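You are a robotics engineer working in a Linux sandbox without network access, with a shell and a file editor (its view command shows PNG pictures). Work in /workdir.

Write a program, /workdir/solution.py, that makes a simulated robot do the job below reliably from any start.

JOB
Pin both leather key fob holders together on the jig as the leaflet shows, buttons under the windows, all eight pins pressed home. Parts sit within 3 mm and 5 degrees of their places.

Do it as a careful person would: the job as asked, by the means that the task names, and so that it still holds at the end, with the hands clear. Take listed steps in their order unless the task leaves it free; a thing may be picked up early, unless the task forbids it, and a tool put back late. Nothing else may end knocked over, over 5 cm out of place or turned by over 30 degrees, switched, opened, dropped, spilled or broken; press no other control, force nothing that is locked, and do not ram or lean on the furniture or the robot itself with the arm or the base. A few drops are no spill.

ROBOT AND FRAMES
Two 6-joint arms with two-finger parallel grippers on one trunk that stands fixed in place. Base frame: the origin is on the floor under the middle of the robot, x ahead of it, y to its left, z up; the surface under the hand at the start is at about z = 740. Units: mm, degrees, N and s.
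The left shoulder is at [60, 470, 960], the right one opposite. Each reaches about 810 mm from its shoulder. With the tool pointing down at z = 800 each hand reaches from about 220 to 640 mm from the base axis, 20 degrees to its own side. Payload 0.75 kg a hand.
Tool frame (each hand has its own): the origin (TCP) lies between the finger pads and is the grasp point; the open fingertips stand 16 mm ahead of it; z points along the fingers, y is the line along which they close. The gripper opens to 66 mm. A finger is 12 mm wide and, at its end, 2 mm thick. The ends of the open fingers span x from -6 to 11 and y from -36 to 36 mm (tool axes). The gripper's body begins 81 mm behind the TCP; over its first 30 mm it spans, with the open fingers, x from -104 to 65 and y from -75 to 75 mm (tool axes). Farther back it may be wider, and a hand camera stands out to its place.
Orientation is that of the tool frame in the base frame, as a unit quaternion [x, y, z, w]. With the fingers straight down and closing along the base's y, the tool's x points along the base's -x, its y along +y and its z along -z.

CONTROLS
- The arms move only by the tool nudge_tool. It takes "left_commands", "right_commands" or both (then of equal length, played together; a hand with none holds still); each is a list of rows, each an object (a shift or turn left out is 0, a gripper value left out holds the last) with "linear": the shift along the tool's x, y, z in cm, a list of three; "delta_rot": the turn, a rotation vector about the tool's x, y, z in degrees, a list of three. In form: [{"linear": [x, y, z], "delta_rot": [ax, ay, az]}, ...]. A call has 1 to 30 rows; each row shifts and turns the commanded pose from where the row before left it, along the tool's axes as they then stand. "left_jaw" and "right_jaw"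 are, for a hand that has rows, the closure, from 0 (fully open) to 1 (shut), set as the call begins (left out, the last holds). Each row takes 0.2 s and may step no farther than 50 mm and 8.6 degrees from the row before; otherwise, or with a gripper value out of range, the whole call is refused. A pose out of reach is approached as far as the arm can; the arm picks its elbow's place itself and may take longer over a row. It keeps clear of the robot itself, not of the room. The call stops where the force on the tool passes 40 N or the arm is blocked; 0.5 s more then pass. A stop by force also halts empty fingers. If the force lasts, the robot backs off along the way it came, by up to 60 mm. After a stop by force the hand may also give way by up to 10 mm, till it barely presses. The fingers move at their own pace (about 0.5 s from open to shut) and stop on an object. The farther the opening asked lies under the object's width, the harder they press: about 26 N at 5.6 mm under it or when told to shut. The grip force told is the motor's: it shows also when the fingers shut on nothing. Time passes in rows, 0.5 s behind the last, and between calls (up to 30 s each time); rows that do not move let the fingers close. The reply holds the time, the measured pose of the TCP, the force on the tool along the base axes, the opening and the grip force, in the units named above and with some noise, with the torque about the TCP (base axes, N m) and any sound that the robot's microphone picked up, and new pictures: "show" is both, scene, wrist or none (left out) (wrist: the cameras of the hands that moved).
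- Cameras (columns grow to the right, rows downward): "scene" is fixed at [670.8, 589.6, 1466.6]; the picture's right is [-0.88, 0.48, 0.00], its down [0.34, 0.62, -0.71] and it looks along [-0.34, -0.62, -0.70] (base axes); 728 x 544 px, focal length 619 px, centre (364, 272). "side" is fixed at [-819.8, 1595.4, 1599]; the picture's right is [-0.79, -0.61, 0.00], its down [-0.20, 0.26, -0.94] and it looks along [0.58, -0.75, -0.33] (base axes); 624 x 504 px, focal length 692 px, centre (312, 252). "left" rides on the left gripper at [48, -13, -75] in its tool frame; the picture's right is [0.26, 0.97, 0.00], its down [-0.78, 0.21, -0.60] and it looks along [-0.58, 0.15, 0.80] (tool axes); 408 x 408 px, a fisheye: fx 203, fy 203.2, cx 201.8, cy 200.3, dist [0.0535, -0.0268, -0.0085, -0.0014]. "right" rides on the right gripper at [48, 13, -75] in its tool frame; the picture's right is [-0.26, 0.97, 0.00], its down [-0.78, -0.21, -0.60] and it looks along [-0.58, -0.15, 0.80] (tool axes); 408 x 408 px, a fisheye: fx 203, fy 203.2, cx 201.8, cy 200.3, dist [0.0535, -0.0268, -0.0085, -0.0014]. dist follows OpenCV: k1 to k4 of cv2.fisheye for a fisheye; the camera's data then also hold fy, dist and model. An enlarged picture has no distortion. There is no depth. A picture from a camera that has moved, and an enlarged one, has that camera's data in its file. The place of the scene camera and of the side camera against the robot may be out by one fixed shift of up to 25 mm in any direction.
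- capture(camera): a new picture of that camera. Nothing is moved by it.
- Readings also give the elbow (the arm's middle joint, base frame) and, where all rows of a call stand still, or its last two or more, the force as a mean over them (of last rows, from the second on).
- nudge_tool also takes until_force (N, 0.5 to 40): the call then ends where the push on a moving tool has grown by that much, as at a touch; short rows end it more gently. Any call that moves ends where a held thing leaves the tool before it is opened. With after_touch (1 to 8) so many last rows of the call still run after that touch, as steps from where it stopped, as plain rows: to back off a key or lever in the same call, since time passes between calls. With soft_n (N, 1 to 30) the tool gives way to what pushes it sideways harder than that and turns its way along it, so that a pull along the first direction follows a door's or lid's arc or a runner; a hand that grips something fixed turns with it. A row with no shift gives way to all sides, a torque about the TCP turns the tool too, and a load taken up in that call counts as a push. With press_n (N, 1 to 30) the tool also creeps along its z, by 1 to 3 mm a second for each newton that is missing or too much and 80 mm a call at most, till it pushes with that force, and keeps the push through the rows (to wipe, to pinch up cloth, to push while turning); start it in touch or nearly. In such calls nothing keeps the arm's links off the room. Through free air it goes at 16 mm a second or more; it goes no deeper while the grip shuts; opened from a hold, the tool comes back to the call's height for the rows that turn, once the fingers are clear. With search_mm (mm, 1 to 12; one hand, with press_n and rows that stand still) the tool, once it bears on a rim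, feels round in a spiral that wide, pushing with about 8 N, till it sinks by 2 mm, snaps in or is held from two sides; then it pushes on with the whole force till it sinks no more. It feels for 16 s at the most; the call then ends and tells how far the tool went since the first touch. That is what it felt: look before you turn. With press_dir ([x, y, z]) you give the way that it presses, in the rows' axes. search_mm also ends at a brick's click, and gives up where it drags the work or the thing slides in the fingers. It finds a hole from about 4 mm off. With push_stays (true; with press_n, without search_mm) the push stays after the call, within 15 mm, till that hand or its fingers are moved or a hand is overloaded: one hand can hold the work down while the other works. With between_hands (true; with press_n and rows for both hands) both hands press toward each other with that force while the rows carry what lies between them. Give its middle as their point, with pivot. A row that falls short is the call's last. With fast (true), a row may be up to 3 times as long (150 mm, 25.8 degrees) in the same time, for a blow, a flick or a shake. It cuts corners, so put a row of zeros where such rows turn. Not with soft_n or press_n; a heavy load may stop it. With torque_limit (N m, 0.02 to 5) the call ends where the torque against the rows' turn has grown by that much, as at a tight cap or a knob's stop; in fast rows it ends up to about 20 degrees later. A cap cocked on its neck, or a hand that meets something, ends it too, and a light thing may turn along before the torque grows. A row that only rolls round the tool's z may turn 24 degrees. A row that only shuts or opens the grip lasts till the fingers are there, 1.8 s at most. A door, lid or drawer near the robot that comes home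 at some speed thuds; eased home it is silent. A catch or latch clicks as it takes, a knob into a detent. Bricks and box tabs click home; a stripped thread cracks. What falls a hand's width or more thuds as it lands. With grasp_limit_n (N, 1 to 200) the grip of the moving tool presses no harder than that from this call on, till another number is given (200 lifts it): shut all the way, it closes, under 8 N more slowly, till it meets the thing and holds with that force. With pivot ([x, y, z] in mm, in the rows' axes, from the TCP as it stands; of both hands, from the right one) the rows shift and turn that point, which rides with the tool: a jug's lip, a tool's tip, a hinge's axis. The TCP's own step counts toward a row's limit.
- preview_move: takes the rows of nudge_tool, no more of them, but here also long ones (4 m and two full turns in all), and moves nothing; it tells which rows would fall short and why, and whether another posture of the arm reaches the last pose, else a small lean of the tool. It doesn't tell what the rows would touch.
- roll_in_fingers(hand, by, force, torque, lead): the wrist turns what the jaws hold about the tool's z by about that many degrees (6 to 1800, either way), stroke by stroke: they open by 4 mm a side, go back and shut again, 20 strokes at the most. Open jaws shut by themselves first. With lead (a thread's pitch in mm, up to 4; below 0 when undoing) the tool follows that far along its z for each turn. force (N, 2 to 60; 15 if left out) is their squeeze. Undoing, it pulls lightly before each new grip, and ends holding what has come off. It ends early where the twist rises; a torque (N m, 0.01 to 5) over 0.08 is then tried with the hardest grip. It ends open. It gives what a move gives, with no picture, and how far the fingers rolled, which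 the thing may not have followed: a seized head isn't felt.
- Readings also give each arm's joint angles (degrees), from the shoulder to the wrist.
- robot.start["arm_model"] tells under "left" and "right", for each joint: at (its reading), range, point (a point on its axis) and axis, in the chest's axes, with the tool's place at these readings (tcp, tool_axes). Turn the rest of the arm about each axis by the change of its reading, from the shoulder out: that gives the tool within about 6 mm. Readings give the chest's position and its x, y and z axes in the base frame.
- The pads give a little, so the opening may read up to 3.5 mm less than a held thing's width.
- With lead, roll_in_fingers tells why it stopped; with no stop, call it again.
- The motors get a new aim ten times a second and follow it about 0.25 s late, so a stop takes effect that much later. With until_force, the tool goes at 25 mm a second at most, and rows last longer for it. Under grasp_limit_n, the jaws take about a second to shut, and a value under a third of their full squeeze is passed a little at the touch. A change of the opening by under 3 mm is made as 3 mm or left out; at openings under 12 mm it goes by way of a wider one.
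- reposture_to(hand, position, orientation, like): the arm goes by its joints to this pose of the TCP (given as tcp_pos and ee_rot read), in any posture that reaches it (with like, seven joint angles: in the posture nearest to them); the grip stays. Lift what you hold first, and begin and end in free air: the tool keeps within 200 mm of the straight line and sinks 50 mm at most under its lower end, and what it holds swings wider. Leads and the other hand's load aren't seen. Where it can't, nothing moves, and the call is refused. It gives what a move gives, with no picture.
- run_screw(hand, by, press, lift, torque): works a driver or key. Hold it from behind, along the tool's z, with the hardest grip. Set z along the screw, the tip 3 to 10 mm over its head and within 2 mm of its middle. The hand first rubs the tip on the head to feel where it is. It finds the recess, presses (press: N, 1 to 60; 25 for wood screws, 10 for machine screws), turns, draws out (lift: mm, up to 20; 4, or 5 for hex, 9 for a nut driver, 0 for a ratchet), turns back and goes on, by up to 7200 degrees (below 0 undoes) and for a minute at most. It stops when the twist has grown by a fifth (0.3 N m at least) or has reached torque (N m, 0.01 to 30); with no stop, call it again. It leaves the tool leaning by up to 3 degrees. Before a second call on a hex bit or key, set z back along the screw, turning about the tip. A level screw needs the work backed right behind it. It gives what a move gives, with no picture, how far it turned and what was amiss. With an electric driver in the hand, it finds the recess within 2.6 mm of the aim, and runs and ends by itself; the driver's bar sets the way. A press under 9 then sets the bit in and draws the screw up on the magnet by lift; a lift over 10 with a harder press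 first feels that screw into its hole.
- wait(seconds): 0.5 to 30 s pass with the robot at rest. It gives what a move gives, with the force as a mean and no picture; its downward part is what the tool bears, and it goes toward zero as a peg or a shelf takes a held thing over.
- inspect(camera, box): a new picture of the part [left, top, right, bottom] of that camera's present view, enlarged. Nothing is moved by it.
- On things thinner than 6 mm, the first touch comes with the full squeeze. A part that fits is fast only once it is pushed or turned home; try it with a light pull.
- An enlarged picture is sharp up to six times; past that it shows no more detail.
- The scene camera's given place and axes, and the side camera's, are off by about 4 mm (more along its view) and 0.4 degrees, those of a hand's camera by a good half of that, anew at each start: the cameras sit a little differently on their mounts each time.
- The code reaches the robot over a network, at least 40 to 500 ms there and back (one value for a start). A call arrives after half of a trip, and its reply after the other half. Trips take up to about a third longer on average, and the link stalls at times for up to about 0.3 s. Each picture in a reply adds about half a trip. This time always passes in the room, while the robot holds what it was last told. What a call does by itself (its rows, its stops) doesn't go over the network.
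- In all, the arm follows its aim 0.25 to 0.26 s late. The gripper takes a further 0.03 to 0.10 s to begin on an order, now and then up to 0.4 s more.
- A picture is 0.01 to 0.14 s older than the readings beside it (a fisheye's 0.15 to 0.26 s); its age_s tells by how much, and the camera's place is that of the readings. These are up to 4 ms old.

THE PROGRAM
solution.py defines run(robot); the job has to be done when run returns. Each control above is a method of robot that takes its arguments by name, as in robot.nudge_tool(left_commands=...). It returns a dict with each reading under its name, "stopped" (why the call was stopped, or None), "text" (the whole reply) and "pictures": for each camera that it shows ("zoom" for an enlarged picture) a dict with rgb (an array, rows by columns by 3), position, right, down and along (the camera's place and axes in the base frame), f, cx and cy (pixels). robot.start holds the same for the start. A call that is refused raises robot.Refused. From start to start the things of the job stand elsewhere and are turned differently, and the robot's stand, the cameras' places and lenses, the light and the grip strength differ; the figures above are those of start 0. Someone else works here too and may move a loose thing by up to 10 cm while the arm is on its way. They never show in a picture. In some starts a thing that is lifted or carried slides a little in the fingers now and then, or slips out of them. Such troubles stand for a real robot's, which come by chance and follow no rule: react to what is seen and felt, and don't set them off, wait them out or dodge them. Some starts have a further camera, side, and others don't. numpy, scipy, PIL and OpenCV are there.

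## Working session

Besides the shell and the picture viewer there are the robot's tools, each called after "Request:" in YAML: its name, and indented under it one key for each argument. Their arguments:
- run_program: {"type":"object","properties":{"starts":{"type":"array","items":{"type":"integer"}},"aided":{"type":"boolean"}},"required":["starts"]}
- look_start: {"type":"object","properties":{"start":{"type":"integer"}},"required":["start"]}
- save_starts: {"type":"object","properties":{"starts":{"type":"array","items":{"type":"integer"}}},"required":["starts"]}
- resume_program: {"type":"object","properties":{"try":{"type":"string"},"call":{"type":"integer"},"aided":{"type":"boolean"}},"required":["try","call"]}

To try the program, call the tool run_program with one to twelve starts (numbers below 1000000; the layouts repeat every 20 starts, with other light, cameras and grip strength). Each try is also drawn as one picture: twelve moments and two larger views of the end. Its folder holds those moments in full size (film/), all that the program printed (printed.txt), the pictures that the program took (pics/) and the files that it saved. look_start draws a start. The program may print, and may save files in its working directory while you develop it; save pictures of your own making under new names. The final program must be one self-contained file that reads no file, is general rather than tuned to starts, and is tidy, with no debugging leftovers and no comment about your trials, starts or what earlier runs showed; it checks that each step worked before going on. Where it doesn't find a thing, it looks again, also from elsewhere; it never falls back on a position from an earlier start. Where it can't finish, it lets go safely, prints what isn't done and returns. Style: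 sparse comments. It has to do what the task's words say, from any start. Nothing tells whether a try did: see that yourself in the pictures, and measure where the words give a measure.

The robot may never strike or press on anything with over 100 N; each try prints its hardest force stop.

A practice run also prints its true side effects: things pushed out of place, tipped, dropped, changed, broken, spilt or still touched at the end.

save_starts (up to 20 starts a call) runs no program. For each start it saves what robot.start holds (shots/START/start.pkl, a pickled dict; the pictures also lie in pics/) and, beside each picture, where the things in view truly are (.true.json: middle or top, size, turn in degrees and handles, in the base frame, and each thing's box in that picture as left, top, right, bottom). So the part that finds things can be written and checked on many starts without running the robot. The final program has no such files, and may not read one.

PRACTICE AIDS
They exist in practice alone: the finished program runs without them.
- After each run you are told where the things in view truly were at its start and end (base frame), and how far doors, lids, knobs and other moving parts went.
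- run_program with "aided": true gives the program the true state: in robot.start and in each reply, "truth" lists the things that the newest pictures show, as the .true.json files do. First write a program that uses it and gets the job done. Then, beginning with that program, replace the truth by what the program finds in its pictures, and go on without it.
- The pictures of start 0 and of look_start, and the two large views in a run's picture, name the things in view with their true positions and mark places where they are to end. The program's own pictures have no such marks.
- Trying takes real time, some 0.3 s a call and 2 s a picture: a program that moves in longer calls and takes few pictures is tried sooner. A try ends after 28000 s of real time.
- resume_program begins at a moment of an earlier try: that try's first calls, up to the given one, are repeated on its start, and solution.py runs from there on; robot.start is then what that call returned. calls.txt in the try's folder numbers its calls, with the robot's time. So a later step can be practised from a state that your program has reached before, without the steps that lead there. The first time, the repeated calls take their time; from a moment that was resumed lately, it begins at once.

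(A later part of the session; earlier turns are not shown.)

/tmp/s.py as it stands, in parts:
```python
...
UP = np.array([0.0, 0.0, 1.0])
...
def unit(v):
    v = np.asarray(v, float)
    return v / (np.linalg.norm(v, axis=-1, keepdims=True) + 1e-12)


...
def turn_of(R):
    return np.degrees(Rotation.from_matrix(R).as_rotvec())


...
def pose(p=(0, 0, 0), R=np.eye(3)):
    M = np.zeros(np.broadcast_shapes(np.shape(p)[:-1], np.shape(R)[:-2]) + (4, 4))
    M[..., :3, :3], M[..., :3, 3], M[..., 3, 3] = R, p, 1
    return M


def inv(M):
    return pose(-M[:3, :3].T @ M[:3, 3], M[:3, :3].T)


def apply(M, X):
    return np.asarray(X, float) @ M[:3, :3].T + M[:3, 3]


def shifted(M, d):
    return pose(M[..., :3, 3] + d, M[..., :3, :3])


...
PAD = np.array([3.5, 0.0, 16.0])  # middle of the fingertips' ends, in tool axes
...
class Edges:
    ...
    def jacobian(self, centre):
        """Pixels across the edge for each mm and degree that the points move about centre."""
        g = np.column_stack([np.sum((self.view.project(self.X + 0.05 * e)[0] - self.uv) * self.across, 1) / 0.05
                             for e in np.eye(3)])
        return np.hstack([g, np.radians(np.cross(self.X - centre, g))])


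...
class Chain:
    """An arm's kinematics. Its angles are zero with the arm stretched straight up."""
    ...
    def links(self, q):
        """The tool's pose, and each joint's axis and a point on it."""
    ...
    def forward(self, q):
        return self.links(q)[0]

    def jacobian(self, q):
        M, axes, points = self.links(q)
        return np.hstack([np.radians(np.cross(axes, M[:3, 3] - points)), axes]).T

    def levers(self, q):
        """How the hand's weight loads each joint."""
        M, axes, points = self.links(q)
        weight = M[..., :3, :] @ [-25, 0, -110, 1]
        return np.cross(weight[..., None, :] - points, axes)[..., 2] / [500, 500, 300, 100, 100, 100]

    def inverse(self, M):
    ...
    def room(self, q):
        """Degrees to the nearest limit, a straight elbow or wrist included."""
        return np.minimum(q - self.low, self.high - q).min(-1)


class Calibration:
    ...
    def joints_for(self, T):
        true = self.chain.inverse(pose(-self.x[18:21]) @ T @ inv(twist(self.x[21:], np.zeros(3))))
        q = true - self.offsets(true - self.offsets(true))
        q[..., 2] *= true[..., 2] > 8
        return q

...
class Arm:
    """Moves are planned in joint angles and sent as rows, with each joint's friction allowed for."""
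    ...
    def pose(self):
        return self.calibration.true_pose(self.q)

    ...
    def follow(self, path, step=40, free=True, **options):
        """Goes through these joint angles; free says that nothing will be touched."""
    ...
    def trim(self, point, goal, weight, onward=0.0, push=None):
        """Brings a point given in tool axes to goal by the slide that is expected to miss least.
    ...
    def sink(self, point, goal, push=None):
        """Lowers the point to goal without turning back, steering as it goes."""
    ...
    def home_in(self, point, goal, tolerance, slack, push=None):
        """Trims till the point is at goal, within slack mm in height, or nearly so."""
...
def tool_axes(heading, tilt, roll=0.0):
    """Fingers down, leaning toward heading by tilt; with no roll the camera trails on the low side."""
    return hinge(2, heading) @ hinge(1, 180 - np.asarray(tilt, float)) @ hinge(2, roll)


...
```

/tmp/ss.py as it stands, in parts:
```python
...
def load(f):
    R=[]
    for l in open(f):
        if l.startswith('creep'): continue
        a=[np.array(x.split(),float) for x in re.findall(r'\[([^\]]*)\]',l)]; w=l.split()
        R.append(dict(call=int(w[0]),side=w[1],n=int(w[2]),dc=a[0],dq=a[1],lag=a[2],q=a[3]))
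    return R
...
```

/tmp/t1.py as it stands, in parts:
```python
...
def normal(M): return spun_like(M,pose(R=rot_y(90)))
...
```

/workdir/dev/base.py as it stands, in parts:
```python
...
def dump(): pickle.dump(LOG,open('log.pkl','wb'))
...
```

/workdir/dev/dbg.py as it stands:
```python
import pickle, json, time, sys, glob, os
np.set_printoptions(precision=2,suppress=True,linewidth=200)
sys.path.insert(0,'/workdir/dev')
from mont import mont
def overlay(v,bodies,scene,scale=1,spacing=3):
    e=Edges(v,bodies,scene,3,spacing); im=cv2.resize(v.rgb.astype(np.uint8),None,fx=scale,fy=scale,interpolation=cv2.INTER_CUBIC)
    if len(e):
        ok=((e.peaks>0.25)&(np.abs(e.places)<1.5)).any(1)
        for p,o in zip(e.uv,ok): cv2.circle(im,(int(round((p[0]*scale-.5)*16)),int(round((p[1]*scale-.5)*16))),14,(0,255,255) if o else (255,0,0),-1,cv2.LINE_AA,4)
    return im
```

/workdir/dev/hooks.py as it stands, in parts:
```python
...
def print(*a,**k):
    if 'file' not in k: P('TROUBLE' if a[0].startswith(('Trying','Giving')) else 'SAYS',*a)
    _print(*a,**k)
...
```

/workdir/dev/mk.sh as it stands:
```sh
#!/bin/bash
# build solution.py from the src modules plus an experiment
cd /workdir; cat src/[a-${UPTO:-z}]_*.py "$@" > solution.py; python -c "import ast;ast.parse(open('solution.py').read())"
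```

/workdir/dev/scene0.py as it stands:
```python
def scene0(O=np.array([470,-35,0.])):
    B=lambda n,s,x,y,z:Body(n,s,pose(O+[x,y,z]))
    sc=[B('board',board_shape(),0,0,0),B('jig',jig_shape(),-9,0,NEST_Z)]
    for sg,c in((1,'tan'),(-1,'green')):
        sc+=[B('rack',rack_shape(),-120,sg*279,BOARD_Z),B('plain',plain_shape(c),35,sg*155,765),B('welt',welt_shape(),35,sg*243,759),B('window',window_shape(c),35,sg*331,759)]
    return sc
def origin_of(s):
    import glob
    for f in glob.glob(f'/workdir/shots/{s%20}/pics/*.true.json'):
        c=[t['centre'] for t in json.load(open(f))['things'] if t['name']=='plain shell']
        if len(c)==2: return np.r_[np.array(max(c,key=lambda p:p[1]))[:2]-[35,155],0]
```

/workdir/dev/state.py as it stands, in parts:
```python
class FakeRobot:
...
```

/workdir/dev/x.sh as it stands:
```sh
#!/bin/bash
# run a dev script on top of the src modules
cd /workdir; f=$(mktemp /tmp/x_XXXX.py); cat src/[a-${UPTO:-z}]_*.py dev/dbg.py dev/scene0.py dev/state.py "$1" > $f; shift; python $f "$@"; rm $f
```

```bash
cd /workdir; cat > /tmp/t10.py <<'X'
np.set_printoptions(precision=2,suppress=True,linewidth=220)
for s in (33,27,20,8):
    L=pickle.load(open(f'/workdir/runs/038_start{s}/lag.pkl','rb'))
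    for side in ('left','right'):
        ch=Chain(FakeRobot(s).start,side)
        print(s,side,np.round(ch.lengths,1))
        rows=[]
        for n in range(1,10):
            R=[r for r in L if r['side']==side and r['n']==n]
            r=R[4]; J=ch.jacobian(r['q'])
            lag=np.mean([x['q']-x['c'] for x in R[1:5]],0); way=np.sign(R[4]['q']-R[0]['q'])
            nominal=np.array([0,-0.38,-0.42,0,0,0])
            M,axes,pts=ch.links(r['q']); w=unit(pts[4]-pts[1]); d=np.zeros(6); d[1:3]=(lag-nominal)[1:3]
            dw=sum(np.radians(d[k])*np.cross(axes[k],pts[4]-pts[k]) for k in (1,2))
            t=np.cross(axes[1],w)
            up=np.max([x['q']-x['c'] for x in R],0)-np.min([x['q']-x['c'] for x in R],0)
            rows.append((r['lev'][1],r['q'][2],dw@w,dw@t,lag,way,up))
        for x in sorted(rows,key=lambda x:x[0]): print('  lev %.2f elbow %3.0f radial %5.1f tang %5.1f'%x[:4],x[4],x[5],x[6])
X
dev/x.sh /tmp/t10.py; cat dev/armsim.py | head -70; cat dev/e_move3.py
```

```text
33 left [305.8 300.  199.8]
  lev 0.76 elbow  95 radial  -0.2 tang   0.2 [ 0.12 -0.37 -0.37 -0.69  0.28  0.52] [-1.  1.  1.  1. -1. -1.] [0.21 1.66 1.04 0.13 0.55 0.37]
  lev 0.77 elbow  98 radial   0.0 tang  -0.0 [ 0.02 -0.38 -0.42 -1.26  0.18  0.86] [-1.  1.  1.  1. -1. -1.] [0.23 1.71 1.11 0.41 0.65 0.75]
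  lev 0.83 elbow 100 radial  -0.4 tang  -0.4 [-0.04 -0.48 -0.32 -0.64  0.31  0.28] [ 1.  1.  1. -1. -1.  1.] [0.08 1.72 1.05 0.64 0.63 0.77]
  lev 0.90 elbow  80 radial  -0.3 tang   1.1 [ 0.01 -0.28 -0.33 -0.72  0.19  0.24] [ 1.  1.  1.  1. -1. -1.] [0.05 1.82 1.09 0.36 0.73 0.57]
  lev 0.91 elbow  93 radial   0.4 tang   0.9 [-0.02 -0.21 -0.53 -0.7   0.69  0.37] [ 1.  1.  1. -1. -1.  1.] [0.12 1.59 1.07 1.   0.64 1.16]
  lev 1.00 elbow  65 radial  -0.2 tang   0.1 [ 0.03 -0.39 -0.36 -0.7   0.18  0.65] [-1.  1.  1.  1. -1. -1.] [0.07 1.8  1.11 0.37 0.72 0.65]
  lev 1.07 elbow  50 radial   1.4 tang   0.5 [ 0.03 -0.01 -1.06  0.11  0.95 -0.13] [-1.  1.  1. -1. -1.  1.] [0.08 1.76 1.6  0.24 1.14 0.48]
  lev 1.09 elbow  57 radial   0.2 tang   0.3 [ 0.09 -0.31 -0.52 -0.48  0.56  0.49] [-1.  1.  1.  1. -1. -1.] [0.06 2.06 1.1  0.51 0.68 0.61]
  lev 1.10 elbow  58 radial   0.1 tang   0.4 [ 0.05 -0.32 -0.46 -0.64  0.34  0.52] [-1.  1.  1.  1. -1. -1.] [0.04 2.08 1.13 0.43 0.75 0.49]
33 right [305.9 300.  199.7]
  lev 0.55 elbow 124 radial  -0.1 tang  -0.6 [-0.01 -0.52 -0.4   0.78  0.24 -0.34] [ 1.  1.  1. -1. -1.  1.] [0.22 1.28 0.93 0.47 0.76 0.72]
  lev 0.56 elbow 128 radial  -0.1 tang   0.1 [ 0.21 -0.36 -0.4  -0.22  0.34  0.32] [-1.  1.  1. -1. -1.  1.] [0.13 1.61 1.03 0.91 0.63 1.07]
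  lev 0.84 elbow  89 radial   0.6 tang  -0.6 [-0.16 -0.38 -0.6   0.49  0.43 -0.66] [-1.  1.  1. -1. -1.  1.] [0.17 1.8  1.11 0.35 0.81 0.81]
  lev 0.91 elbow  90 radial   0.3 tang   0.5 [-0.15 -0.28 -0.5  -0.1   0.3  -0.05] [ 1.  1.  1. -1. -1.  1.] [0.1  1.8  1.02 0.59 0.59 0.74]
  lev 0.94 elbow  85 radial   0.7 tang  -1.0 [-0.03 -0.41 -0.61  1.02  0.6  -0.74] [-1.  1.  1. -1. -1.  1.] [0.05 1.79 0.9  0.85 0.74 1.06]
  lev 1.01 elbow  72 radial  -0.2 tang   0.5 [ 0.02 -0.36 -0.35  0.13  0.43 -0.22] [-1.  1.  1. -1. -1.  1.] [0.11 1.96 1.49 0.54 0.73 0.87]
  lev 1.03 elbow  74 radial  -0.0 tang   0.3 [-0.08 -0.36 -0.41  0.26  0.33  0.14] [ 1.  1.  1.  1. -1. -1.] [0.07 2.07 0.94 0.42 0.74 0.56]
  lev 1.05 elbow  69 radial   0.5 tang   0.3 [-0.06 -0.26 -0.59  0.08  0.58 -0.21] [ 1.  1.  1. -1. -1.  1.] [0.06 2.06 0.84 0.47 0.48 0.59]
  lev 1.16 elbow  29 radial   1.9 tang   1.6 [-0.14  0.5  -1.89  0.17  1.09  0.13] [ 1.  1.  1.  1. -1. -1.] [0.04 1.22 1.81 0.28 1.12 0.62]
27 left [305.8 300.  199.7]
  lev 0.76 elbow  95 radial  -0.3 tang   0.5 [ 0.17 -0.35 -0.33 -0.89  0.02  0.51] [ 1.  1.  1.  1. -1. -1.] [0.07 1.45 1.33 0.18 0.56 0.29]
  lev 0.77 elbow  98 radial  -0.5 tang   0.7 [ 0.07 -0.34 -0.3  -1.14  0.08  0.41] [-1.  1.  1.  1. -1. -1.] [0.07 1.62 0.99 0.38 0.67 0.47]
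  lev 0.83 elbow 100 radial  -1.0 tang  -0.2 [-0.1  -0.52 -0.18 -1.24  0.31  0.75] [ 1.  1.  1. -1. -1.  1.] [0.05 1.61 1.23 0.41 0.63 0.51]
  lev 0.90 elbow  80 radial  -1.7 tang  -0.3 [ 0.09 -0.66  0.07 -0.83 -0.17  0.58] [-1.  1.  1.  1. -1. -1.] [0.08 1.76 1.1  0.23 0.57 0.52]
  lev 0.90 elbow  94 radial  -0.2 tang   0.4 [-0.03 -0.35 -0.37 -0.88  0.66  0.52] [-1.  1.  1. -1. -1.  1.] [0.14 1.61 1.18 1.07 0.6  1.15]
  lev 1.01 elbow  65 radial   0.1 tang   0.1 [ 0.16 -0.35 -0.44 -0.71  0.18  0.23] [-1.  1.  1.  1. -1. -1.] [0.03 1.95 1.31 0.27 0.71 0.41]
  lev 1.07 elbow  51 radial   0.1 tang  -0.4 [ 0.08 -0.4  -0.48 -0.13  0.3  -0.12] [-1.  1.  1. -1. -1.  1.] [0.04 1.87 1.27 0.46 0.6  0.76]
  lev 1.09 elbow  57 radial   0.1 tang  -0.3 [ 0.14 -0.39 -0.46 -0.4   0.16  0.24] [-1.  1.  1.  1. -1. -1.] [0.06 1.79 1.31 0.36 0.67 0.57]
  lev 1.10 elbow  57 radial   1.2 tang   0.0 [ 0.03 -0.14 -0.9  -0.58  0.53  0.35] [-1.  1.  1.  1. -1. -1.] [0.06 1.93 1.3  0.45 0.43 0.64]
27 right [305.9 300.1 199.7]
  lev 0.55 elbow 124 radial   0.6 tang   0.0 [ 0.03 -0.32 -0.55 -0.07  0.32  0.21] [ 1.  1.  1. -1. -1.  1.] [0.26 1.18 1.11 0.46 0.51 0.85]
  lev 0.56 elbow 128 radial  -0.1 tang   0.3 [ 0.21 -0.34 -0.4  -0.65  0.66  0.58] [ 1.  1.  1. -1. -1.  1.] [0.25 1.12 1.05 0.82 0.79 1.06]
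  lev 0.84 elbow  89 radial  -0.4 tang  -0.8 [-0.05 -0.54 -0.31  0.07  0.04 -0.27] [ 1.  1.  1. -1. -1.  1.] [0.09 1.7  0.97 0.56 0.62 0.63]
  lev 0.91 elbow  89 radial   0.3 tang   0.3 [ 0.06 -0.3  -0.5  -0.23  0.48 -0.24] [-1.  1.  1. -1. -1.  1.] [0.11 1.64 1.12 0.68 0.61 0.74]
  lev 0.94 elbow  85 radial   0.2 tang  -0.0 [ 0.04 -0.36 -0.46 -0.02  0.5  -0.02] [ 1.  1.  1. -1. -1.  1.] [0.05 1.69 1.13 0.67 0.7  0.88]
  lev 1.01 elbow  72 radial   0.3 tang   0.8 [-0.07 -0.23 -0.52 -0.15  0.39 -0.22] [ 1.  1.  1. -1. -1.  1.] [0.05 1.85 1.39 0.62 0.77 0.62]
  lev 1.03 elbow  74 radial   0.7 tang   0.7 [ 0.06 -0.19 -0.63 -0.2   0.32  0.  ] [-1.  1.  1.  1. -1. -1.] [0.12 1.82 1.3  0.57 0.7  0.72]
  lev 1.05 elbow  69 radial   1.2 tang   1.7 [ 0.08  0.01 -0.82 -0.19  0.57 -0.15] [ 1.  1.  1. -1. -1.  1.] [0.1  1.85 1.49 0.59 0.77 0.67]
  lev 1.16 elbow  28 radial   1.3 tang   6.2 [-0.05  0.72 -1.42 -0.45  0.82  0.36] [ 1. -1.  1.  1. -1. -1.] [0.06 0.59 1.55 0.25 0.75 0.47]
20 left [305.9 300.  199.7]
  lev 0.76 elbow  95 radial  -0.9 tang   0.8 [ 0.14 -0.39 -0.18 -0.74 -0.03  0.45] [-1.  1.  1.  1. -1. -1.] [0.07 1.44 0.94 0.13 0.54 0.28]
  lev 0.78 elbow  98 radial   0.4 tang   0.8 [ 0.05 -0.21 -0.53 -0.99  0.46  0.5 ] [ 1.  1.  1.  1. -1. -1.] [0.05 1.54 0.96 0.3  0.7  0.44]
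  lev 0.83 elbow 100 radial  -0.6 tang   0.2 [-0.1  -0.42 -0.27 -0.99  0.33  0.7 ] [ 1.  1.  1. -1. -1.  1.] [0.07 1.55 1.1  0.43 0.65 0.58]
  lev 0.90 elbow  80 radial   0.0 tang   0.4 [-0.03 -0.33 -0.43 -0.89  0.25  0.74] [-1.  1.  1.  1. -1. -1.] [0.07 1.72 1.18 0.28 0.67 0.46]
  lev 0.91 elbow  93 radial   0.2 tang   0.6 [-0.14 -0.28 -0.47 -0.7   0.5   0.32] [ 1.  1.  1. -1. -1.  1.] [0.06 1.61 0.99 0.62 0.64 0.73]
  lev 1.01 elbow  64 radial   1.0 tang   1.0 [-0.08 -0.09 -0.78 -0.64  0.65  0.48] [ 1.  1.  1.  1. -1. -1.] [0.05 1.93 1.11 0.26 0.57 0.35]
  lev 1.08 elbow  50 radial   1.2 tang   0.8 [ 0.05 -0.03 -0.96 -0.07  0.7   0.11] [ 1.  1.  1. -1. -1.  1.] [0.06 1.85 1.27 0.29 0.65 0.42]
  lev 1.09 elbow  57 radial   0.4 tang   0.6 [ 0.05 -0.24 -0.57 -0.04  0.35 -0.06] [-1.  1.  1.  1. -1. -1.] [0.05 1.94 1.03 0.34 0.64 0.41]
  lev 1.10 elbow  57 radial   1.1 tang   0.3 [ 0.08 -0.13 -0.87 -0.75  0.56  0.6 ] [ 1.  1.  1.  1. -1. -1.] [0.06 1.9  1.   0.39 0.55 0.51]
20 right [305.9 300.  199.7]
  lev 0.55 elbow 124 radial  -0.4 tang  -0.4 [-0.11 -0.51 -0.34  0.59 -0.12 -0.48] [ 1.  1.  1. -1. -1.  1.] [0.09 1.25 1.06 0.35 0.65 0.52]
  lev 0.56 elbow 128 radial  -0.1 tang  -0.4 [ 0.13 -0.48 -0.39 -0.09  0.26  0.22] [-1.  1.  1. -1. -1.  1.] [0.07 1.13 1.04 0.52 0.62 0.57]
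  lev 0.84 elbow  89 radial   0.4 tang  -0.7 [-0.05 -0.41 -0.54  0.28  0.25 -0.28] [-1.  1.  1. -1. -1.  1.] [0.07 1.56 1.37 0.34 0.66 0.51]
  lev 0.91 elbow  90 radial   0.3 tang  -1.0 [ 0.05 -0.47 -0.51  0.3   0.48 -0.23] [-1.  1.  1. -1. -1.  1.] [0.06 1.74 1.13 0.53 0.53 0.65]
  lev 0.94 elbow  86 radial   0.1 tang  -0.7 [-0.17 -0.46 -0.44  0.89  0.26 -0.73] [ 1.  1.  1. -1. -1.  1.] [0.13 1.77 1.22 0.53 0.61 0.72]
  lev 1.01 elbow  72 radial   0.6 tang  -0.3 [ 0.13 -0.33 -0.6   0.24  0.45 -0.2 ] [-1.  1.  1. -1. -1.  1.] [0.07 1.92 0.98 0.37 0.66 0.68]
  lev 1.03 elbow  74 radial   0.1 tang  -0.2 [ 0.17 -0.39 -0.45 -0.04  0.28  0.34] [-1.  1.  1.  1. -1. -1.] [0.08 1.93 0.91 0.68 0.51 0.95]
  lev 1.05 elbow  69 radial   1.0 tang  -0.4 [ 0.05 -0.27 -0.75  0.53  0.54 -0.54] [-1.  1.  1. -1. -1.  1.] [0.06 1.77 1.24 0.48 0.58 0.65]
  lev 1.15 elbow  29 radial   1.0 tang   1.9 [-0.08  0.16 -1.15 -0.1   0.71  0.3 ] [ 1.  1.  1.  1. -1. -1.] [0.1  1.05 1.08 0.28 0.54 0.37]
8 left [305.9 300.  199.7]
  lev 0.76 elbow  95 radial  -0.1 tang   0.7 [ 0.05 -0.3  -0.4  -0.76  0.31  0.42] [ 1.  1.  1. -1. -1. -1.] [0.05 1.53 1.08 0.22 0.76 0.2 ]
  lev 0.77 elbow  98 radial  -0.2 tang   0.1 [ 0.08 -0.39 -0.37 -1.12  0.26  0.48] [-1.  1.  1.  1. -1. -1.] [0.17 1.56 1.23 0.51 0.64 0.68]
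  lev 0.83 elbow 100 radial   0.7 tang   0.4 [-0.1  -0.23 -0.6   0.27  0.52 -0.37] [-1.  1.  1. -1. -1.  1.] [0.07 1.57 1.23 1.47 0.57 1.34]
  lev 0.90 elbow  79 radial   0.3 tang   1.3 [-0.1  -0.18 -0.52 -0.82  0.34  0.56] [ 1.  1.  1.  1. -1. -1.] [0.08 1.81 0.89 0.33 0.54 0.36]
  lev 0.91 elbow  93 radial   0.4 tang   0.7 [-0.12 -0.23 -0.52  0.16  0.73 -0.36] [ 1.  1.  1. -1. -1.  1.] [0.16 1.71 1.   0.86 0.58 0.77]
  lev 1.01 elbow  64 radial   0.8 tang   1.1 [ 0.01 -0.12 -0.69 -0.71  0.55  0.4 ] [ 1.  1.  1.  1. -1. -1.] [0.06 1.91 1.11 0.43 0.59 0.5 ]
  lev 1.08 elbow  50 radial   1.0 tang   0.9 [ 0.11 -0.07 -0.87  0.03  0.64 -0.06] [-1.  1.  1. -1. -1.  1.] [0.04 1.8  1.23 0.29 0.75 0.36]
  lev 1.09 elbow  56 radial   0.3 tang   0.6 [ 0.05 -0.25 -0.56 -0.43  0.33  0.14] [-1.  1.  1.  1. -1. -1.] [0.04 1.96 1.21 0.44 0.77 0.54]
  lev 1.10 elbow  58 radial   0.3 tang   0.4 [ 0.04 -0.29 -0.53 -0.73  0.35  0.62] [-1.  1.  1.  1. -1. -1.] [0.04 2.14 1.11 0.47 0.77 0.49]
8 right [305.8 300.  199.7]
  lev 0.55 elbow 124 radial  -0.5 tang  -0.5 [-0.03 -0.53 -0.32  0.44 -0.13 -0.15] [ 1.  1.  1. -1. -1.  1.] [0.27 1.36 1.24 0.58 0.58 0.94]
  lev 0.55 elbow 128 radial  -0.7 tang  -1.2 [ 0.06 -0.71 -0.27 -0.03  0.18  0.49] [ 1.  1.  1. -1. -1.  1.] [0.07 1.25 0.96 0.52 0.39 0.69]
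  lev 0.84 elbow  89 radial  -0.2 tang  -0.6 [-0.02 -0.48 -0.37  0.43  0.18 -0.24] [ 1.  1.  1. -1. -1.  1.] [0.12 1.67 1.14 0.3  0.82 0.61]
  lev 0.91 elbow  90 radial  -0.3 tang  -1.2 [ 0.01 -0.58 -0.35  0.17  0.18 -0.27] [-1.  1.  1. -1. -1.  1.] [0.06 1.78 1.17 0.61 0.67 0.7 ]
  lev 0.94 elbow  86 radial  -0.8 tang  -0.9 [-0.06 -0.6  -0.21  0.28  0.25  0.13] [ 1.  1.  1. -1. -1.  1.] [0.06 1.82 1.01 0.5  0.6  0.61]
  lev 1.01 elbow  72 radial   0.5 tang  -1.4 [ 0.06 -0.46 -0.59  0.12  0.5   0.04] [-1.  1.  1. -1. -1.  1.] [0.17 1.95 1.34 0.48 0.66 0.52]
  lev 1.03 elbow  74 radial   0.4 tang  -0.8 [ 0.1  -0.41 -0.54 -0.05  0.58  0.41] [-1.  1.  1.  1. -1. -1.] [0.09 1.71 1.55 0.95 0.86 1.03]
  lev 1.04 elbow  70 radial  -0.1 tang  -0.1 [ 0.06 -0.42 -0.38  0.04  0.33 -0.02] [-1.  1.  1. -1. -1.  1.] [0.08 1.95 1.14 0.45 0.61 0.56]
  lev 1.15 elbow  29 radial   0.5 tang   0.9 [-0.18 -0.11 -0.79  0.13  0.42  0.23] [ 1.  1.  1.  1. -1. -1.] [0.1  0.78 1.65 0.25 0.74 0.44]
class SimRobot:
    """Dead bands and aim noise, no contact"""
    def __init__(s,seed):
        s.start=pickle.load(open('/workdir/shots/1/start.pkl','rb')); s.rng=np.random.default_rng(seed); s.calls=0; s.path=[]
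    def setup(s,side,q):
        r=s.rng; s.side=side; s.chain=Chain(s.start,side); s.q=q.copy(); s.M=s.chain.forward(q); s.dp=np.zeros(3); s.dr=np.zeros(3)
        s.play=np.array([0.15,0.85,0.43,0.16,0.18,0.17])*r.uniform(0.75,1.25,6); s.sag=np.array([0,0.4,-0.1,0,0,0])+r.normal(0,[.03,.1,.1,.03,.1,.03]); s.z=np.zeros(6); s.c=q.copy(); s.q=q.copy(); s.z=s.sag.clip(-s.play,s.play)
        s.start.update(s.reading())
    def reading(s):
        T=s.chain.forward(s.q); a=(s.q-s.chain.zeros)*s.chain.signs; k=s.side+'_'
        return {k+'finger_gap':10,k+'ft_force':[0,0,0],k+'tcp_pos':T[:3,3].round(1),k+'ee_rot':Rotation.from_matrix(T[:3,:3]).as_quat().round(3),k+'joint angles':np.insert(a,2,0).round(1),'stopped':None}
    def wait(s,**k): return s.reading()
    def nudge_tool(s,**k):
        s.calls+=1; s.path=[]; rows=k[s.side+'_commands']
        if any(any(r['linear']) for r in rows): s.dp=s.rng.normal(0,1,3)*[.2,.2,.4]
        if any(np.abs(r.get('delta_rot',0)).max()>0.05 for r in rows): s.dr=s.rng.normal(0,0.25,3)
        for r in rows:
            s.M=s.M@pose(np.array(r['linear'])*10,turn(r.get('delta_rot',[0,0,0])))
            c=s.chain.inverse(pose(s.M[:3,3]+s.dp,turn(s.dr)@s.M[:3,:3]))
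            for t in (.25,.5,.75,1):
                ct=s.c+(c-s.c)*t; 
                s.z=np.clip(s.z+(c-s.c)/4,-s.play,s.play); s.q=ct+s.sag-0.95*s.z; s.path.append(s.q)
            s.c=c
        return s.reading()
def scenarios():
    b=load_bench('runs/012_start1'); out=[]; rng=np.random.default_rng(1); arm=b.arms[1]
    while len(out)<60:
        pin=len(out)%2; at=np.array([rng.uniform(420,600),rng.uniform(-200,50),800.])
        R=tool_axes(rng.uniform(-30,110),rng.uniform(45,60) if pin else rng.uniform(10,40),180 if pin or rng.random()<.7 else 0)
        point=np.array([3.5,0,13])+R.T@[0,0,-34.5 if pin else 0]; T=pose(at-R@point,R)
        if min(arm.chain.room(arm.chain.inverse(shifted(T,h*UP))) for h in (0,40))>12: out.append((T,point))
    return out
np.set_printoptions(precision=2,suppress=True,linewidth=200)
def run(robot):
    out=open('dbg.txt','w'); P=lambda *a:print(*a,file=out,flush=True)
    rng=np.random.default_rng(1); tip=np.array([30,0,35.])
    for side,sg in(('left',1),('right',-1)):
      a=Arm(robot,side)
      for name,T in (('A',pose([480,sg*60,880],tool_axes(0,25,180))),('B',pose([500,sg*30,900],tool_axes(-5*sg,55,0)))):
        a.follow([a.calibration.joints_for(shifted(T,[0,0,50]))]); E=[]
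        for i in range(8):
            G=shifted(T,rng.normal(size=3)*[3,3,1]); g=apply(G,tip); e=[]
            a.move(shifted(G,[0,0,25])); a.move(shifted(G,[0,0,12]),step=8); e.append(apply(a.pose,tip)-g-[0,0,12])
            g=g+rng.normal(size=3)*[.7,.7,0]
            for h in (8,5,2.5,-2):
                a.trim(tip,g+[0,0,h]); e.append(apply(a.pose,tip)-g-[0,0,h])
            E.append(e)
        E=np.array(E); P(side,name,'rms',*np.sqrt((E**2).mean(0)),'rot',gap_between(G,a.pose)[3:]); P('  sag',a.sag,'play',a.play)
      a.follow([a.calibration.joints_for(pose([330,sg*430,1000],tool_axes(0,0)))])
```

```bash
cd /workdir; grep -h "friction" runs/037_*/dbg.txt runs/036_*/dbg.txt 2>/dev/null | cut -c1-140; ls dev; grep -l armsim dev/* /tmp/*.py 2>/dev/null; ls /tmp/*.py
```

```text
[324] friction [-0.07  0.27 -0.1  -0.2   0.03  0.03  0.07  0.52  0.17  0.05  0.05  0.05 -0.62 -0.36 -0.26]
[324] friction [-0.02  0.15  0.05  0.25  0.23 -0.12  0.07  0.51  0.48  0.09  0.18  0.06  0.74 -0.12  0.05]
[1147] friction [ 0.16  0.15 -0.19 -0.38  0.2   0.23  0.12  0.45  0.19  0.06  0.15  0.05 -0.73 -0.11 -0.16]
[1147] friction [-0.    0.26 -0.14  0.19  0.09 -0.17  0.13  0.47  0.14  0.05  0.1   0.12  0.53 -0.53 -0.12]
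[1169] friction [-0.04  0.33 -0.02 -0.19  0.18 -0.02  0.12  0.52  0.3   0.06  0.14  0.17 -0.65 -0.02 -0.17]
[1169] friction [ 0.11  0.25 -0.05  0.17  0.15  0.07  0.1   0.62  0.19  0.05  0.05  0.05  0.75 -0.32  0.14]
[1522] friction [ 0.01  0.4  -0.31 -0.37  0.11  0.14  0.12  0.55  0.25  0.05  0.1   0.05 -0.41 -0.53 -0.2 ]
[1522] friction [ 0.03  0.59 -0.24  0.38  0.07 -0.16  0.06  0.36  0.22  0.05  0.14  0.15  0.69 -0.24 -0.1 ]
[1236] friction [-0.04  0.3  -0.04 -0.5   0.09  0.18  0.08  0.57  0.38  0.07  0.05  0.12 -0.27 -0.16 -0.01]
[1236] friction [ 0.07  0.06  0.26  0.26 -0.15 -0.05  0.09  0.55  0.42  0.11  0.17  0.12  0.64  0.09  0.2 ]
[2151] friction [ 0.06  0.47 -0.16 -0.44  0.41  0.14  0.05  0.6   0.32  0.11  0.15  0.09 -0.75 -0.76 -0.1 ]
[2151] friction [-0.18  0.16 -0.07  0.36  0.02 -0.22  0.25  0.38  0.28  0.23  0.05  0.19  0.21 -0.5  -0.12]
[431] friction [-0.04  0.46 -0.17 -0.36  0.07  0.05  0.09  0.61  0.23  0.05  0.24  0.2  -0.21 -0.21 -0.13]
[431] friction [ 0.06  0.63  0.22  0.39 -0.09  0.08  0.14  0.22  0.39  0.22  0.14  0.22  0.73 -0.55  0.18]
[804] friction [-0.01 -0.    0.22 -0.14 -0.23 -0.04  0.14  0.55  0.14  0.05  0.12  0.07 -0.95 -0.19 -0.15]
[804] friction [ 0.05 -0.09  0.04 -0.05  0.07  0.07  0.06  0.47  0.25  0.05  0.05  0.05  0.64 -0.48  0.15]
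[1575] friction [-0.04 -0.13  0.05  0.01  0.07 -0.06  0.05  0.71  0.24  0.11  0.16  0.11 -1.17 -0.68 -0.17]
[1575] friction [ 0.17  0.5   0.38  0.42 -0.41 -0.05  0.05  0.53  0.63  0.27  0.18  0.11  0.61  0.04  0.19]
[1242] friction [-0.01  0.15  0.03 -0.57  0.22  0.15  0.11  0.55  0.33  0.16  0.05  0.11 -0.72 -0.55  0.18]
[1242] friction [-0.02 -0.06  0.17  0.02 -0.07 -0.07  0.08  0.24  0.25  0.09  0.14  0.05  0.76  0.21  0.11]
[110] friction [ 0.04  0.38 -0.1  -0.24  0.33  0.06  0.15  0.75  0.35  0.07  0.13  0.16 -0.33 -0.47 -0.3 ]
[110] friction [ 0.07  0.32 -0.01  0.21 -0.09  0.03  0.09  0.82  0.48  0.16  0.15  0.05  1.09 -0.6   0.11]
[1124] friction [ 0.07  0.49 -0.28 -0.37  0.14  0.16  0.07  0.48  0.22  0.05  0.06  0.22 -0.24 -0.3   0.13]
[1124] friction [ 0.01  0.21  0.1   0.24  0.06  0.08  0.07  0.71  0.41  0.05  0.1   0.16  0.66 -0.31  0.09]
[1435] friction [ 0.03  0.37 -0.14 -0.33  0.11  0.12  0.1   0.65  0.32  0.06  0.06  0.06 -0.38 -0.51 -0.27]
[1435] friction [ 0.01  0.2  -0.31  0.15  0.11 -0.13  0.08  0.46  0.24  0.06  0.11  0.1   0.67 -0.26  0.2 ]
[1509] friction [-0.06  0.1   0.3  -0.29 -0.31 -0.    0.12  0.56  0.41  0.14  0.11  0.11 -0.68 -0.05 -0.09]
[1509] friction [-0.    0.52 -0.16  0.12  0.14 -0.11  0.11  0.15  0.32  0.11  0.17  0.2   0.19 -0.16 -0.19]
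[1313] friction [ 0.01  0.16 -0.   -0.57  0.14  0.13  0.06  0.66  0.36  0.15  0.1   0.05 -0.64 -0.42 -0.12]
[1313] friction [-0.    0.59 -0.02  0.24  0.12 -0.15  0.07  0.05  0.24  0.05  0.13  0.11  0.69 -0.1   0.1 ]
[6] friction [-0.06 -0.12  0.14 -0.21  0.34 -0.01  0.18  0.29  0.32  0.11  0.21  0.16 -0.62  0.03  0.18]
[6] friction [-0.08 -0.01  0.03 -0.03  0.3   0.    0.1   0.41  0.37  0.17  0.21  0.17  1.23  0.18  0.16]
[1322] friction [ 0.05  0.07  0.02 -0.27  0.03  0.15  0.1   0.42  0.22  0.05  0.05  0.08 -0.67 -0.21 -0.19]
[1322] friction [-0.08  0.4  -0.25  0.17  0.06 -0.3   0.11  0.14  0.07  0.05  0.08  0.09  0.37 -0.16  0.  ]
[1550] friction [ 0.02  0.05  0.05 -0.19  0.16  0.01  0.15  0.38  0.12  0.05  0.08  0.05 -0.88 -0.43 -0.17]
[1550] friction [ 0.04  0.36 -0.08  0.15  0.15 -0.03  0.11  0.66  0.25  0.14  0.12  0.09  0.62 -0.59 -0.  ]
armsim.py
ba.py
base.py
cam.py
dbg.py
e_all.py
e_desc.py
e_flat.py
e_id.py
e_lag.py
e_move.py
e_move2.py
e_move3.py
e_noise.py
e_pin.py
e_pin2.py
e_press.py
e_stiff.py
e_survey.py
fitfinger.py
fitpin.py
fitrem.py
hooks.py
kin.py
lib0.py
lint.py
mk.sh
mont.py
ortho.txt
plot.py
res.sh
scat.py
scene0.py
state.py
x.sh
/tmp/t3.py
/tmp/t4.py
/tmp/t5.py
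/tmp/_state.py
/tmp/an1.py
/tmp/an2.py
/tmp/ba2.py
/tmp/p.py
/tmp/s.py
/tmp/ss.py
/tmp/t.py
/tmp/t1.py
/tmp/t10.py
/tmp/t2.py
/tmp/t3.py
/tmp/t4.py
/tmp/t5.py
/tmp/t6.py
/tmp/t7.py
/tmp/t8.py
/tmp/t9.py
/tmp/v.py
```

```bash
cd /workdir; cat > dev/e_lag2.py <<'X'


import pickle
_log=[]; _send=Arm.send; _tag=[None]
def send(self,waypoints,*a,**k):
    q0,c0,f0=self.q.copy(),self.command.copy(),self.friction.x.copy(); r=_send(self,waypoints,*a,**k)
    _log.append(dict(side=self.side,tag=_tag[0],q0=q0,c0=c0,way=np.array(waypoints),q=self.q.copy(),c=self.command.copy(),stop=r,x=f0)); return r
Arm.send=send
def run(robot):
    seed=int(abs(robot.start['left_tcp_pos'][0])*10); rng=np.random.default_rng(seed); res=[]
    arms=[Arm(robot,'left'),Arm(robot,'right')]
    for arm in arms:
        arm.follow([arm.chain.inverse(pose([340,arm.sign*470,1040],tool_axes(0,10,-90*arm.sign)))],opening=66)
    for arm in arms:
        n=0
        while n<14:
            pin=n%2; p=np.array([rng.uniform(340,600),arm.sign*rng.uniform(-60,380),rng.uniform(835,850)])
            out=p[:2]-arm.chain.shoulder[:2]; head=math.degrees(math.atan2(out[1],out[0]))
            R=tool_axes(head+rng.uniform(-40,70)*arm.sign,rng.uniform(35,55) if pin else rng.uniform(5,40),180 if pin or rng.random()<.75 else 0)
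            point=PAD+R.T@[0,0,-25*pin]; T=pose(p-R@point,R)
            if min(arm.chain.room(arm.chain.inverse(shifted(T,h*UP))) for h in (0,60))<8: continue
            n+=1; e=[]
            _tag[0]='far'; arm.follow([arm.chain.inverse(shifted(T,h*UP)) for h in (70,25)]); e.append(apply(arm.pose,point)-p-25*UP)
            g=p+rng.normal(size=3)*[2,2,0]; k=len(_log)
            _tag[0]='sink'
            try: arm.sink(point,g+6*UP)
            except Trouble: pass
            e.append(apply(arm.pose,point)-g-6*UP); g=g+rng.normal(size=3)*[.7,.7,0]
            try: arm.sink(point,g)
            except Trouble: pass
            e.append(apply(arm.pose,point)-g)
            _tag[0]='home'; arm.home_in(point,g,0.6,0.7); e.append(apply(arm.pose,point)-g)
            _tag[0]='side'; g=g+rng.normal(size=3)*[1.5,1.5,0]; arm.trim(point,g,0.9); e.append(apply(arm.pose,point)-g)
            _tag[0]='rise'; S=arm.pose; arm.follow([arm.calibration.joints_for(shifted(S,h*UP)) for h in (8,16,25)],free=False); e.append(arm.pose[:3,3]-S[:3,3]-25*UP)
            res.append((e,len(_log)-k))
            _tag[0]='far'; arm.follow([arm.calibration.joints_for(shifted(S,70*UP))])
        arm.follow([arm.chain.inverse(pose([340,arm.sign*470,1040],tool_axes(0,10,-90*arm.sign)))])
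    pickle.dump((_log,res),open('lag.pkl','wb'))
    print(np.sqrt(np.mean(np.array([r[0] for r in res])**2,0)).round(2).tolist(),np.mean([r[1] for r in res]))
X
UPTO=d dev/mk.sh dev/e_lag2.py
```

```text
(no output)
```

Request:
run_program:
  starts: [33,27,18,5]
  aided: true

```text
start 33: the program ran to its end; ended at 607 s after 353 calls; force stops 0; side effects: none; picture: runs/039_start33/film.png
truly, at the start (base frame, mm): plain shell middle [605.0, 120.0, 763.0], turned 0.0 degrees; car remote middle [464.0, 141.0, 761.0], turned -32.0 degrees; ring welt middle [589.0, 208.0, 761.0], turned 0.0 degrees; window shell middle [605.0, 296.0, 765.0], turned 0.0 degrees; plain shell middle [605.0, -190.0, 763.0], turned 0.0 degrees; car remote middle [450.0, -98.0, 761.0], turned 61.0 degrees; ring welt middle [589.0, -278.0, 761.0], turned 0.0 degrees; window shell middle [605.0, -366.0, 765.0], turned 0.0 degrees; stitching pin middle [732.0, 246.0, 746.0], turned 95.0 degrees; stitching pin middle [399.0, 55.0, 751.0], turned 59.0 degrees; stitching pin middle [417.0, 250.0, 758.0], turned -64.0 degrees; stitching pin middle [542.0, 288.0, 758.0], turned -7.0 degrees; stitching pin middle [645.0, -97.0, 758.0], turned -83.0 degrees; stitching pin middle [485.0, -279.0, 758.0], turned -18.0 degrees; stitching pin middle [450.0, -191.0, 758.0], turned 70.0 degrees; stitching pin middle [400.0, -112.0, 758.0], turned -74.0 degrees
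truly, at the end (base frame, mm): plain shell middle [605.0, 120.0, 763.0], turned 0.0 degrees; car remote middle [464.0, 141.0, 761.0], turned -32.0 degrees; ring welt middle [589.0, 208.0, 761.0], turned 0.0 degrees; window shell middle [605.0, 296.0, 765.0], turned 0.0 degrees; plain shell middle [605.0, -190.0, 763.0], turned 0.0 degrees; car remote middle [450.0, -98.0, 761.0], turned 61.0 degrees; ring welt middle [589.0, -278.0, 761.0], turned 0.0 degrees; window shell middle [605.0, -366.0, 765.0], turned 0.0 degrees; stitching pin middle [732.0, 246.0, 746.0], turned 95.0 degrees; stitching pin middle [399.0, 55.0, 751.0], turned 59.0 degrees; stitching pin middle [417.0, 250.0, 758.0], turned -64.0 degrees; stitching pin middle [542.0, 288.0, 758.0], turned -7.0 degrees; stitching pin middle [645.0, -97.0, 758.0], turned -83.0 degrees; stitching pin middle [485.0, -279.0, 758.0], turned -18.0 degrees; stitching pin middle [450.0, -191.0, 758.0], turned 70.0 degrees; stitching pin middle [400.0, -112.0, 758.0], turned -74.0 degrees
[[1.71, 1.41, 1.76], [0.73, 0.62, 0.5], [0.6, 0.87, 0.57], [0.36, 0.4, 0.49], [1.09, 0.75, 1.19], [1.08, 0.87, 4.41]] 9.964285714285714

start 27: the program ran to its end; ended at 544 s after 341 calls; force stops 0; side effects: none; picture: runs/039_start27/film.png
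truly, at the start (base frame, mm): plain shell middle [555.0, 70.0, 763.0], turned 0.0 degrees; car remote middle [464.0, 81.0, 761.0], turned -31.0 degrees; ring welt middle [539.0, 158.0, 761.0], turned 0.0 degrees; window shell middle [555.0, 246.0, 765.0], turned 0.0 degrees; plain shell middle [555.0, -240.0, 763.0], turned 0.0 degrees; car remote middle [420.0, -235.0, 761.0], turned 0.0 degrees; ring welt middle [539.0, -328.0, 761.0], turned 0.0 degrees; window shell middle [555.0, -416.0, 765.0], turned 0.0 degrees; stitching pin middle [346.0, 158.0, 758.0], turned -158.0 degrees; stitching pin middle [487.0, 277.0, 758.0], turned 70.0 degrees; stitching pin middle [327.0, 11.0, 746.0], turned -8.0 degrees; stitching pin middle [316.0, 98.0, 746.0], turned 9.0 degrees; stitching pin middle [429.0, -336.0, 758.0], turned 49.0 degrees; stitching pin middle [585.0, -148.0, 758.0], turned 144.0 degrees; stitching pin middle [445.0, -385.0, 758.0], turned 105.0 degrees; stitching pin middle [351.0, -281.0, 758.0], turned 165.0 degrees
truly, at the end (base frame, mm): plain shell middle [555.0, 70.0, 763.0], turned 0.0 degrees; car remote middle [464.0, 81.0, 761.0], turned -31.0 degrees; ring welt middle [539.0, 158.0, 761.0], turned 0.0 degrees; window shell middle [555.0, 246.0, 765.0], turned 0.0 degrees; plain shell middle [555.0, -240.0, 763.0], turned 0.0 degrees; car remote middle [420.0, -235.0, 761.0], turned 0.0 degrees; ring welt middle [539.0, -328.0, 761.0], turned 0.0 degrees; window shell middle [555.0, -416.0, 765.0], turned 0.0 degrees; stitching pin middle [346.0, 158.0, 758.0], turned -158.0 degrees; stitching pin middle [487.0, 277.0, 758.0], turned 70.0 degrees; stitching pin middle [327.0, 11.0, 746.0], turned -8.0 degrees; stitching pin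 middle [316.0, 98.0, 746.0], turned 9.0 degrees; stitching pin middle [429.0, -336.0, 758.0], turned 49.0 degrees; stitching pin middle [585.0, -148.0, 758.0], turned 144.0 degrees; stitching pin middle [445.0, -385.0, 758.0], turned 105.0 degrees; stitching pin middle [351.0, -281.0, 758.0], turned 165.0 degrees
[[1.03, 1.42, 1.29], [0.7, 0.67, 0.45], [0.56, 0.5, 0.42], [0.38, 0.37, 0.37], [0.55, 0.71, 0.66], [1.09, 1.14, 3.2]] 9.75

start 18: the program ran to its end; ended at 571 s after 350 calls; force stops 0; side effects: none; picture: runs/039_start18/film.png
truly, at the start (base frame, mm): plain shell middle [505.0, 120.0, 763.0], turned 0.0 degrees; car remote middle [577.0, 27.0, 761.0], turned -173.0 degrees; ring welt middle [488.0, 208.0, 761.0], turned 0.0 degrees; window shell middle [505.0, 296.0, 765.0], turned 0.0 degrees; plain shell middle [505.0, -190.0, 763.0], turned 0.0 degrees; car remote middle [581.0, -98.0, 761.0], turned -123.0 degrees; ring welt middle [489.0, -278.0, 761.0], turned 0.0 degrees; window shell middle [505.0, -366.0, 765.0], turned 0.0 degrees; stitching pin middle [323.0, -133.0, 758.0], turned -28.0 degrees; stitching pin middle [298.0, 175.0, 758.0], turned 55.0 degrees; stitching pin middle [307.0, 82.0, 758.0], turned 11.0 degrees; stitching pin middle [375.0, 366.0, 746.0], turned 35.0 degrees; stitching pin middle [371.0, -163.0, 758.0], turned 27.0 degrees; stitching pin middle [401.0, -308.0, 758.0], turned 63.0 degrees; stitching pin middle [438.0, -220.0, 758.0], turned 13.0 degrees; stitching pin middle [382.0, -423.0, 758.0], turned 3.0 degrees
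truly, at the end (base frame, mm): plain shell middle [505.0, 120.0, 763.0], turned 0.0 degrees; car remote middle [577.0, 27.0, 761.0], turned -173.0 degrees; ring welt middle [488.0, 208.0, 761.0], turned 0.0 degrees; window shell middle [505.0, 296.0, 765.0], turned 0.0 degrees; plain shell middle [505.0, -190.0, 763.0], turned 0.0 degrees; car remote middle [581.0, -98.0, 761.0], turned -123.0 degrees; ring welt middle [489.0, -278.0, 761.0], turned 0.0 degrees; window shell middle [505.0, -366.0, 765.0], turned 0.0 degrees; stitching pin middle [323.0, -133.0, 758.0], turned -28.0 degrees; stitching pin middle [298.0, 175.0, 758.0], turned 55.0 degrees; stitching pin middle [307.0, 82.0, 758.0], turned 11.0 degrees; stitching pin middle [375.0, 366.0, 746.0], turned 35.0 degrees; stitching pin middle [371.0, -163.0, 758.0], turned 27.0 degrees; stitching pin middle [401.0, -308.0, 758.0], turned 63.0 degrees; stitching pin middle [438.0, -220.0, 758.0], turned 13.0 degrees; stitching pin middle [382.0, -423.0, 758.0], turned 3.0 degrees
[[1.32, 1.59, 1.61], [0.61, 0.94, 0.82], [0.54, 0.72, 0.57], [0.34, 0.45, 0.43], [0.83, 0.86, 0.7], [0.97, 1.07, 3.83]] 9.821428571428571

start 5: the program ran to its end; ended at 567 s after 376 calls; force stops 0; side effects: none; picture: runs/039_start5/film.png
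truly, at the start (base frame, mm): plain shell middle [505.0, 120.0, 763.0], turned 0.0 degrees; car remote middle [360.0, 133.0, 761.0], turned 102.0 degrees; ring welt middle [489.0, 208.0, 761.0], turned 0.0 degrees; window shell middle [505.0, 296.0, 765.0], turned 0.0 degrees; plain shell middle [505.0, -190.0, 763.0], turned 0.0 degrees; car remote middle [577.0, -25.0, 761.0], turned -66.0 degrees; ring welt middle [489.0, -278.0, 761.0], turned 0.0 degrees; window shell middle [505.0, -366.0, 765.0], turned 0.0 degrees; stitching pin middle [439.0, 310.0, 758.0], turned 68.0 degrees; stitching pin middle [303.0, 148.0, 758.0], turned 85.0 degrees; stitching pin middle [588.0, 322.0, 752.0], turned -6.0 degrees; stitching pin middle [291.0, 33.0, 746.0], turned 84.0 degrees; stitching pin middle [370.0, -109.0, 758.0], turned 42.0 degrees; stitching pin middle [429.0, -203.0, 758.0], turned -76.0 degrees; stitching pin middle [392.0, -331.0, 758.0], turned 20.0 degrees; stitching pin middle [302.0, -180.0, 752.0], turned -167.0 degrees
truly, at the end (base frame, mm): plain shell middle [505.0, 120.0, 763.0], turned 0.0 degrees; car remote middle [360.0, 133.0, 761.0], turned 102.0 degrees; ring welt middle [489.0, 208.0, 761.0], turned 0.0 degrees; window shell middle [505.0, 296.0, 765.0], turned 0.0 degrees; plain shell middle [505.0, -190.0, 763.0], turned 0.0 degrees; car remote middle [577.0, -25.0, 761.0], turned -66.0 degrees; ring welt middle [489.0, -278.0, 761.0], turned 0.0 degrees; window shell middle [505.0, -366.0, 765.0], turned 0.0 degrees; stitching pin middle [439.0, 310.0, 758.0], turned 68.0 degrees; stitching pin middle [303.0, 148.0, 758.0], turned 85.0 degrees; stitching pin middle [588.0, 322.0, 752.0], turned -6.0 degrees; stitching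 pin middle [291.0, 33.0, 746.0], turned 84.0 degrees; stitching pin middle [370.0, -109.0, 758.0], turned 42.0 degrees; stitching pin middle [429.0, -203.0, 758.0], turned -76.0 degrees; stitching pin middle [392.0, -331.0, 758.0], turned 20.0 degrees; stitching pin middle [302.0, -180.0, 752.0], turned -167.0 degrees
[[1.61, 1.43, 2.11], [0.65, 0.75, 0.82], [0.67, 0.82, 0.54], [0.56, 0.55, 0.46], [0.98, 0.92, 1.08], [1.43, 1.5, 4.51]] 10.785714285714286
```

```bash
cd /workdir; cat > /tmp/t11.py <<'X'
from scipy.optimize import least_squares
np.set_printoptions(precision=2,suppress=True,linewidth=220)
D=[]
for s in (33,27,18,5):
    L,_=pickle.load(open(f'/workdir/runs/039_start{s}/lag.pkl','rb'))
    for side in ('left','right'):
        ch=Chain(FakeRobot(s).start,side); R=[r for r in L if r['side']==side]; seg=0
        for r in R:
            M=ch.forward(np.vstack([r['c0'],r['way']])); r['turned']=max(np.linalg.norm(turn_of(M[i+1,:3,:3]@M[i,:3,:3].T)) for i in range(len(M)-1))>0.02
            r['lev']=ch.levers(r['q']); r['J']=ch.jacobian(r['c']); r['G']=np.linalg.inv(r['J']); r['levs']=ch.levers(r['way'])
        D.append((s,side,ch,R))
pickle.dump([(s,side,R) for s,side,ch,R in D],open('/tmp/lagD.pkl','wb'))
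# steady sliding samples: joint moved > 0.25 in the same way as its last command step
for j in range(6):
    X=[];Y=[];W=[];S=[]
    for k,(s,side,ch,R) in enumerate(D):
        for r in R:
            cs=np.vstack([r['c0'],r['way']])[:,j]; d=np.diff(cs); w=np.sign(d[-1]); run=0
            for x in d[::-1]:
                if np.sign(x)!=w: break
                run+=abs(x)
            mv=(r['q']-r['q0'])[j]
            if (run>[0.6,2.4,1.4,1,1,1][j] or (not r['turned'] and w*mv>[.2,.3,.3,.3,.3,.3][j])) and r['q'][2]>40 and r['q'][4]>20:
                l=r['lev'][j]; X.append([1,l,-w,-w*abs(l)]); Y.append((r['q']-r['c'])[j]); S.append(k)
    X,Y,S=np.array(X),np.array(Y),np.array(S); c=np.linalg.lstsq(X,Y,rcond=None)[0]; e=Y-X@c
    print('joint',j,len(Y),'sag0,sag1,play0,play1',c,'rms %.2f'%e.std(),'lever range',np.percentile(X[:,1],[5,50,95]))
    print('    per arm sag',np.array([e[S==k].mean() for k in range(8)]),'play',np.array([np.linalg.lstsq(X[S==k][:,[0,2]],e[S==k],rcond=None)[0][1] for k in range(8)]))
X
dev/x.sh /tmp/t11.py
```

```text
joint 0 120 sag0,sag1,play0,play1 [0.02 0.   0.04 0.  ] rms 0.28 lever range [0. 0. 0.]
    per arm sag [ 0.04 -0.06  0.06 -0.    0.13  0.02 -0.05 -0.08] play [-0.05  0.    0.06  0.04 -0.09  0.09  0.1  -0.12]
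joint 1 692 sag0,sag1,play0,play1 [-0.72  1.24  0.06  0.79] rms 0.17 lever range [0.56 0.89 1.08]
    per arm sag [ 0.02  0.02 -0.06  0.05 -0.03  0.01 -0.   -0.01] play [ 0.02  0.01 -0.04 -0.05  0.01 -0.    0.07 -0.03]
joint 2 595 sag0,sag1,play0,play1 [ 0.23 -0.26  0.52 -0.11] rms 0.30 lever range [0.74 0.93 1.08]
    per arm sag [-0.04 -0.04  0.12 -0.14  0.05 -0.03 -0.01  0.07] play [-0.03 -0.06  0.06  0.08 -0.01  0.01 -0.08  0.03]
joint 3 686 sag0,sag1,play0,play1 [-0.08 -0.09  0.12  0.18] rms 0.65 lever range [-0.34  0.13  0.35]
    per arm sag [-0.35  0.41 -0.59  0.05 -0.45  0.56 -0.24  0.57] play [ 0.03 -0.01 -0.09 -0.03 -0.06  0.02 -0.07  0.02]
joint 4 743 sag0,sag1,play0,play1 [ 0.08  0.16  0.22 -0.03] rms 0.27 lever range [-0.24  0.03  0.44]
    per arm sag [-0.01  0.03 -0.09  0.09  0.05 -0.02  0.06 -0.12] play [ 0.04  0.01 -0.06  0.03  0.02  0.02  0.   -0.07]
joint 5 799 sag0,sag1,play0,play1 [ 0.06 12.38  0.1  32.45] rms 0.47 lever range [-0.  0.  0.]
    per arm sag [ 0.17 -0.12  0.19 -0.04  0.17 -0.25  0.12 -0.24] play [ 0.06  0.   -0.06  0.01 -0.03 -0.04 -0.08  0.02]
```

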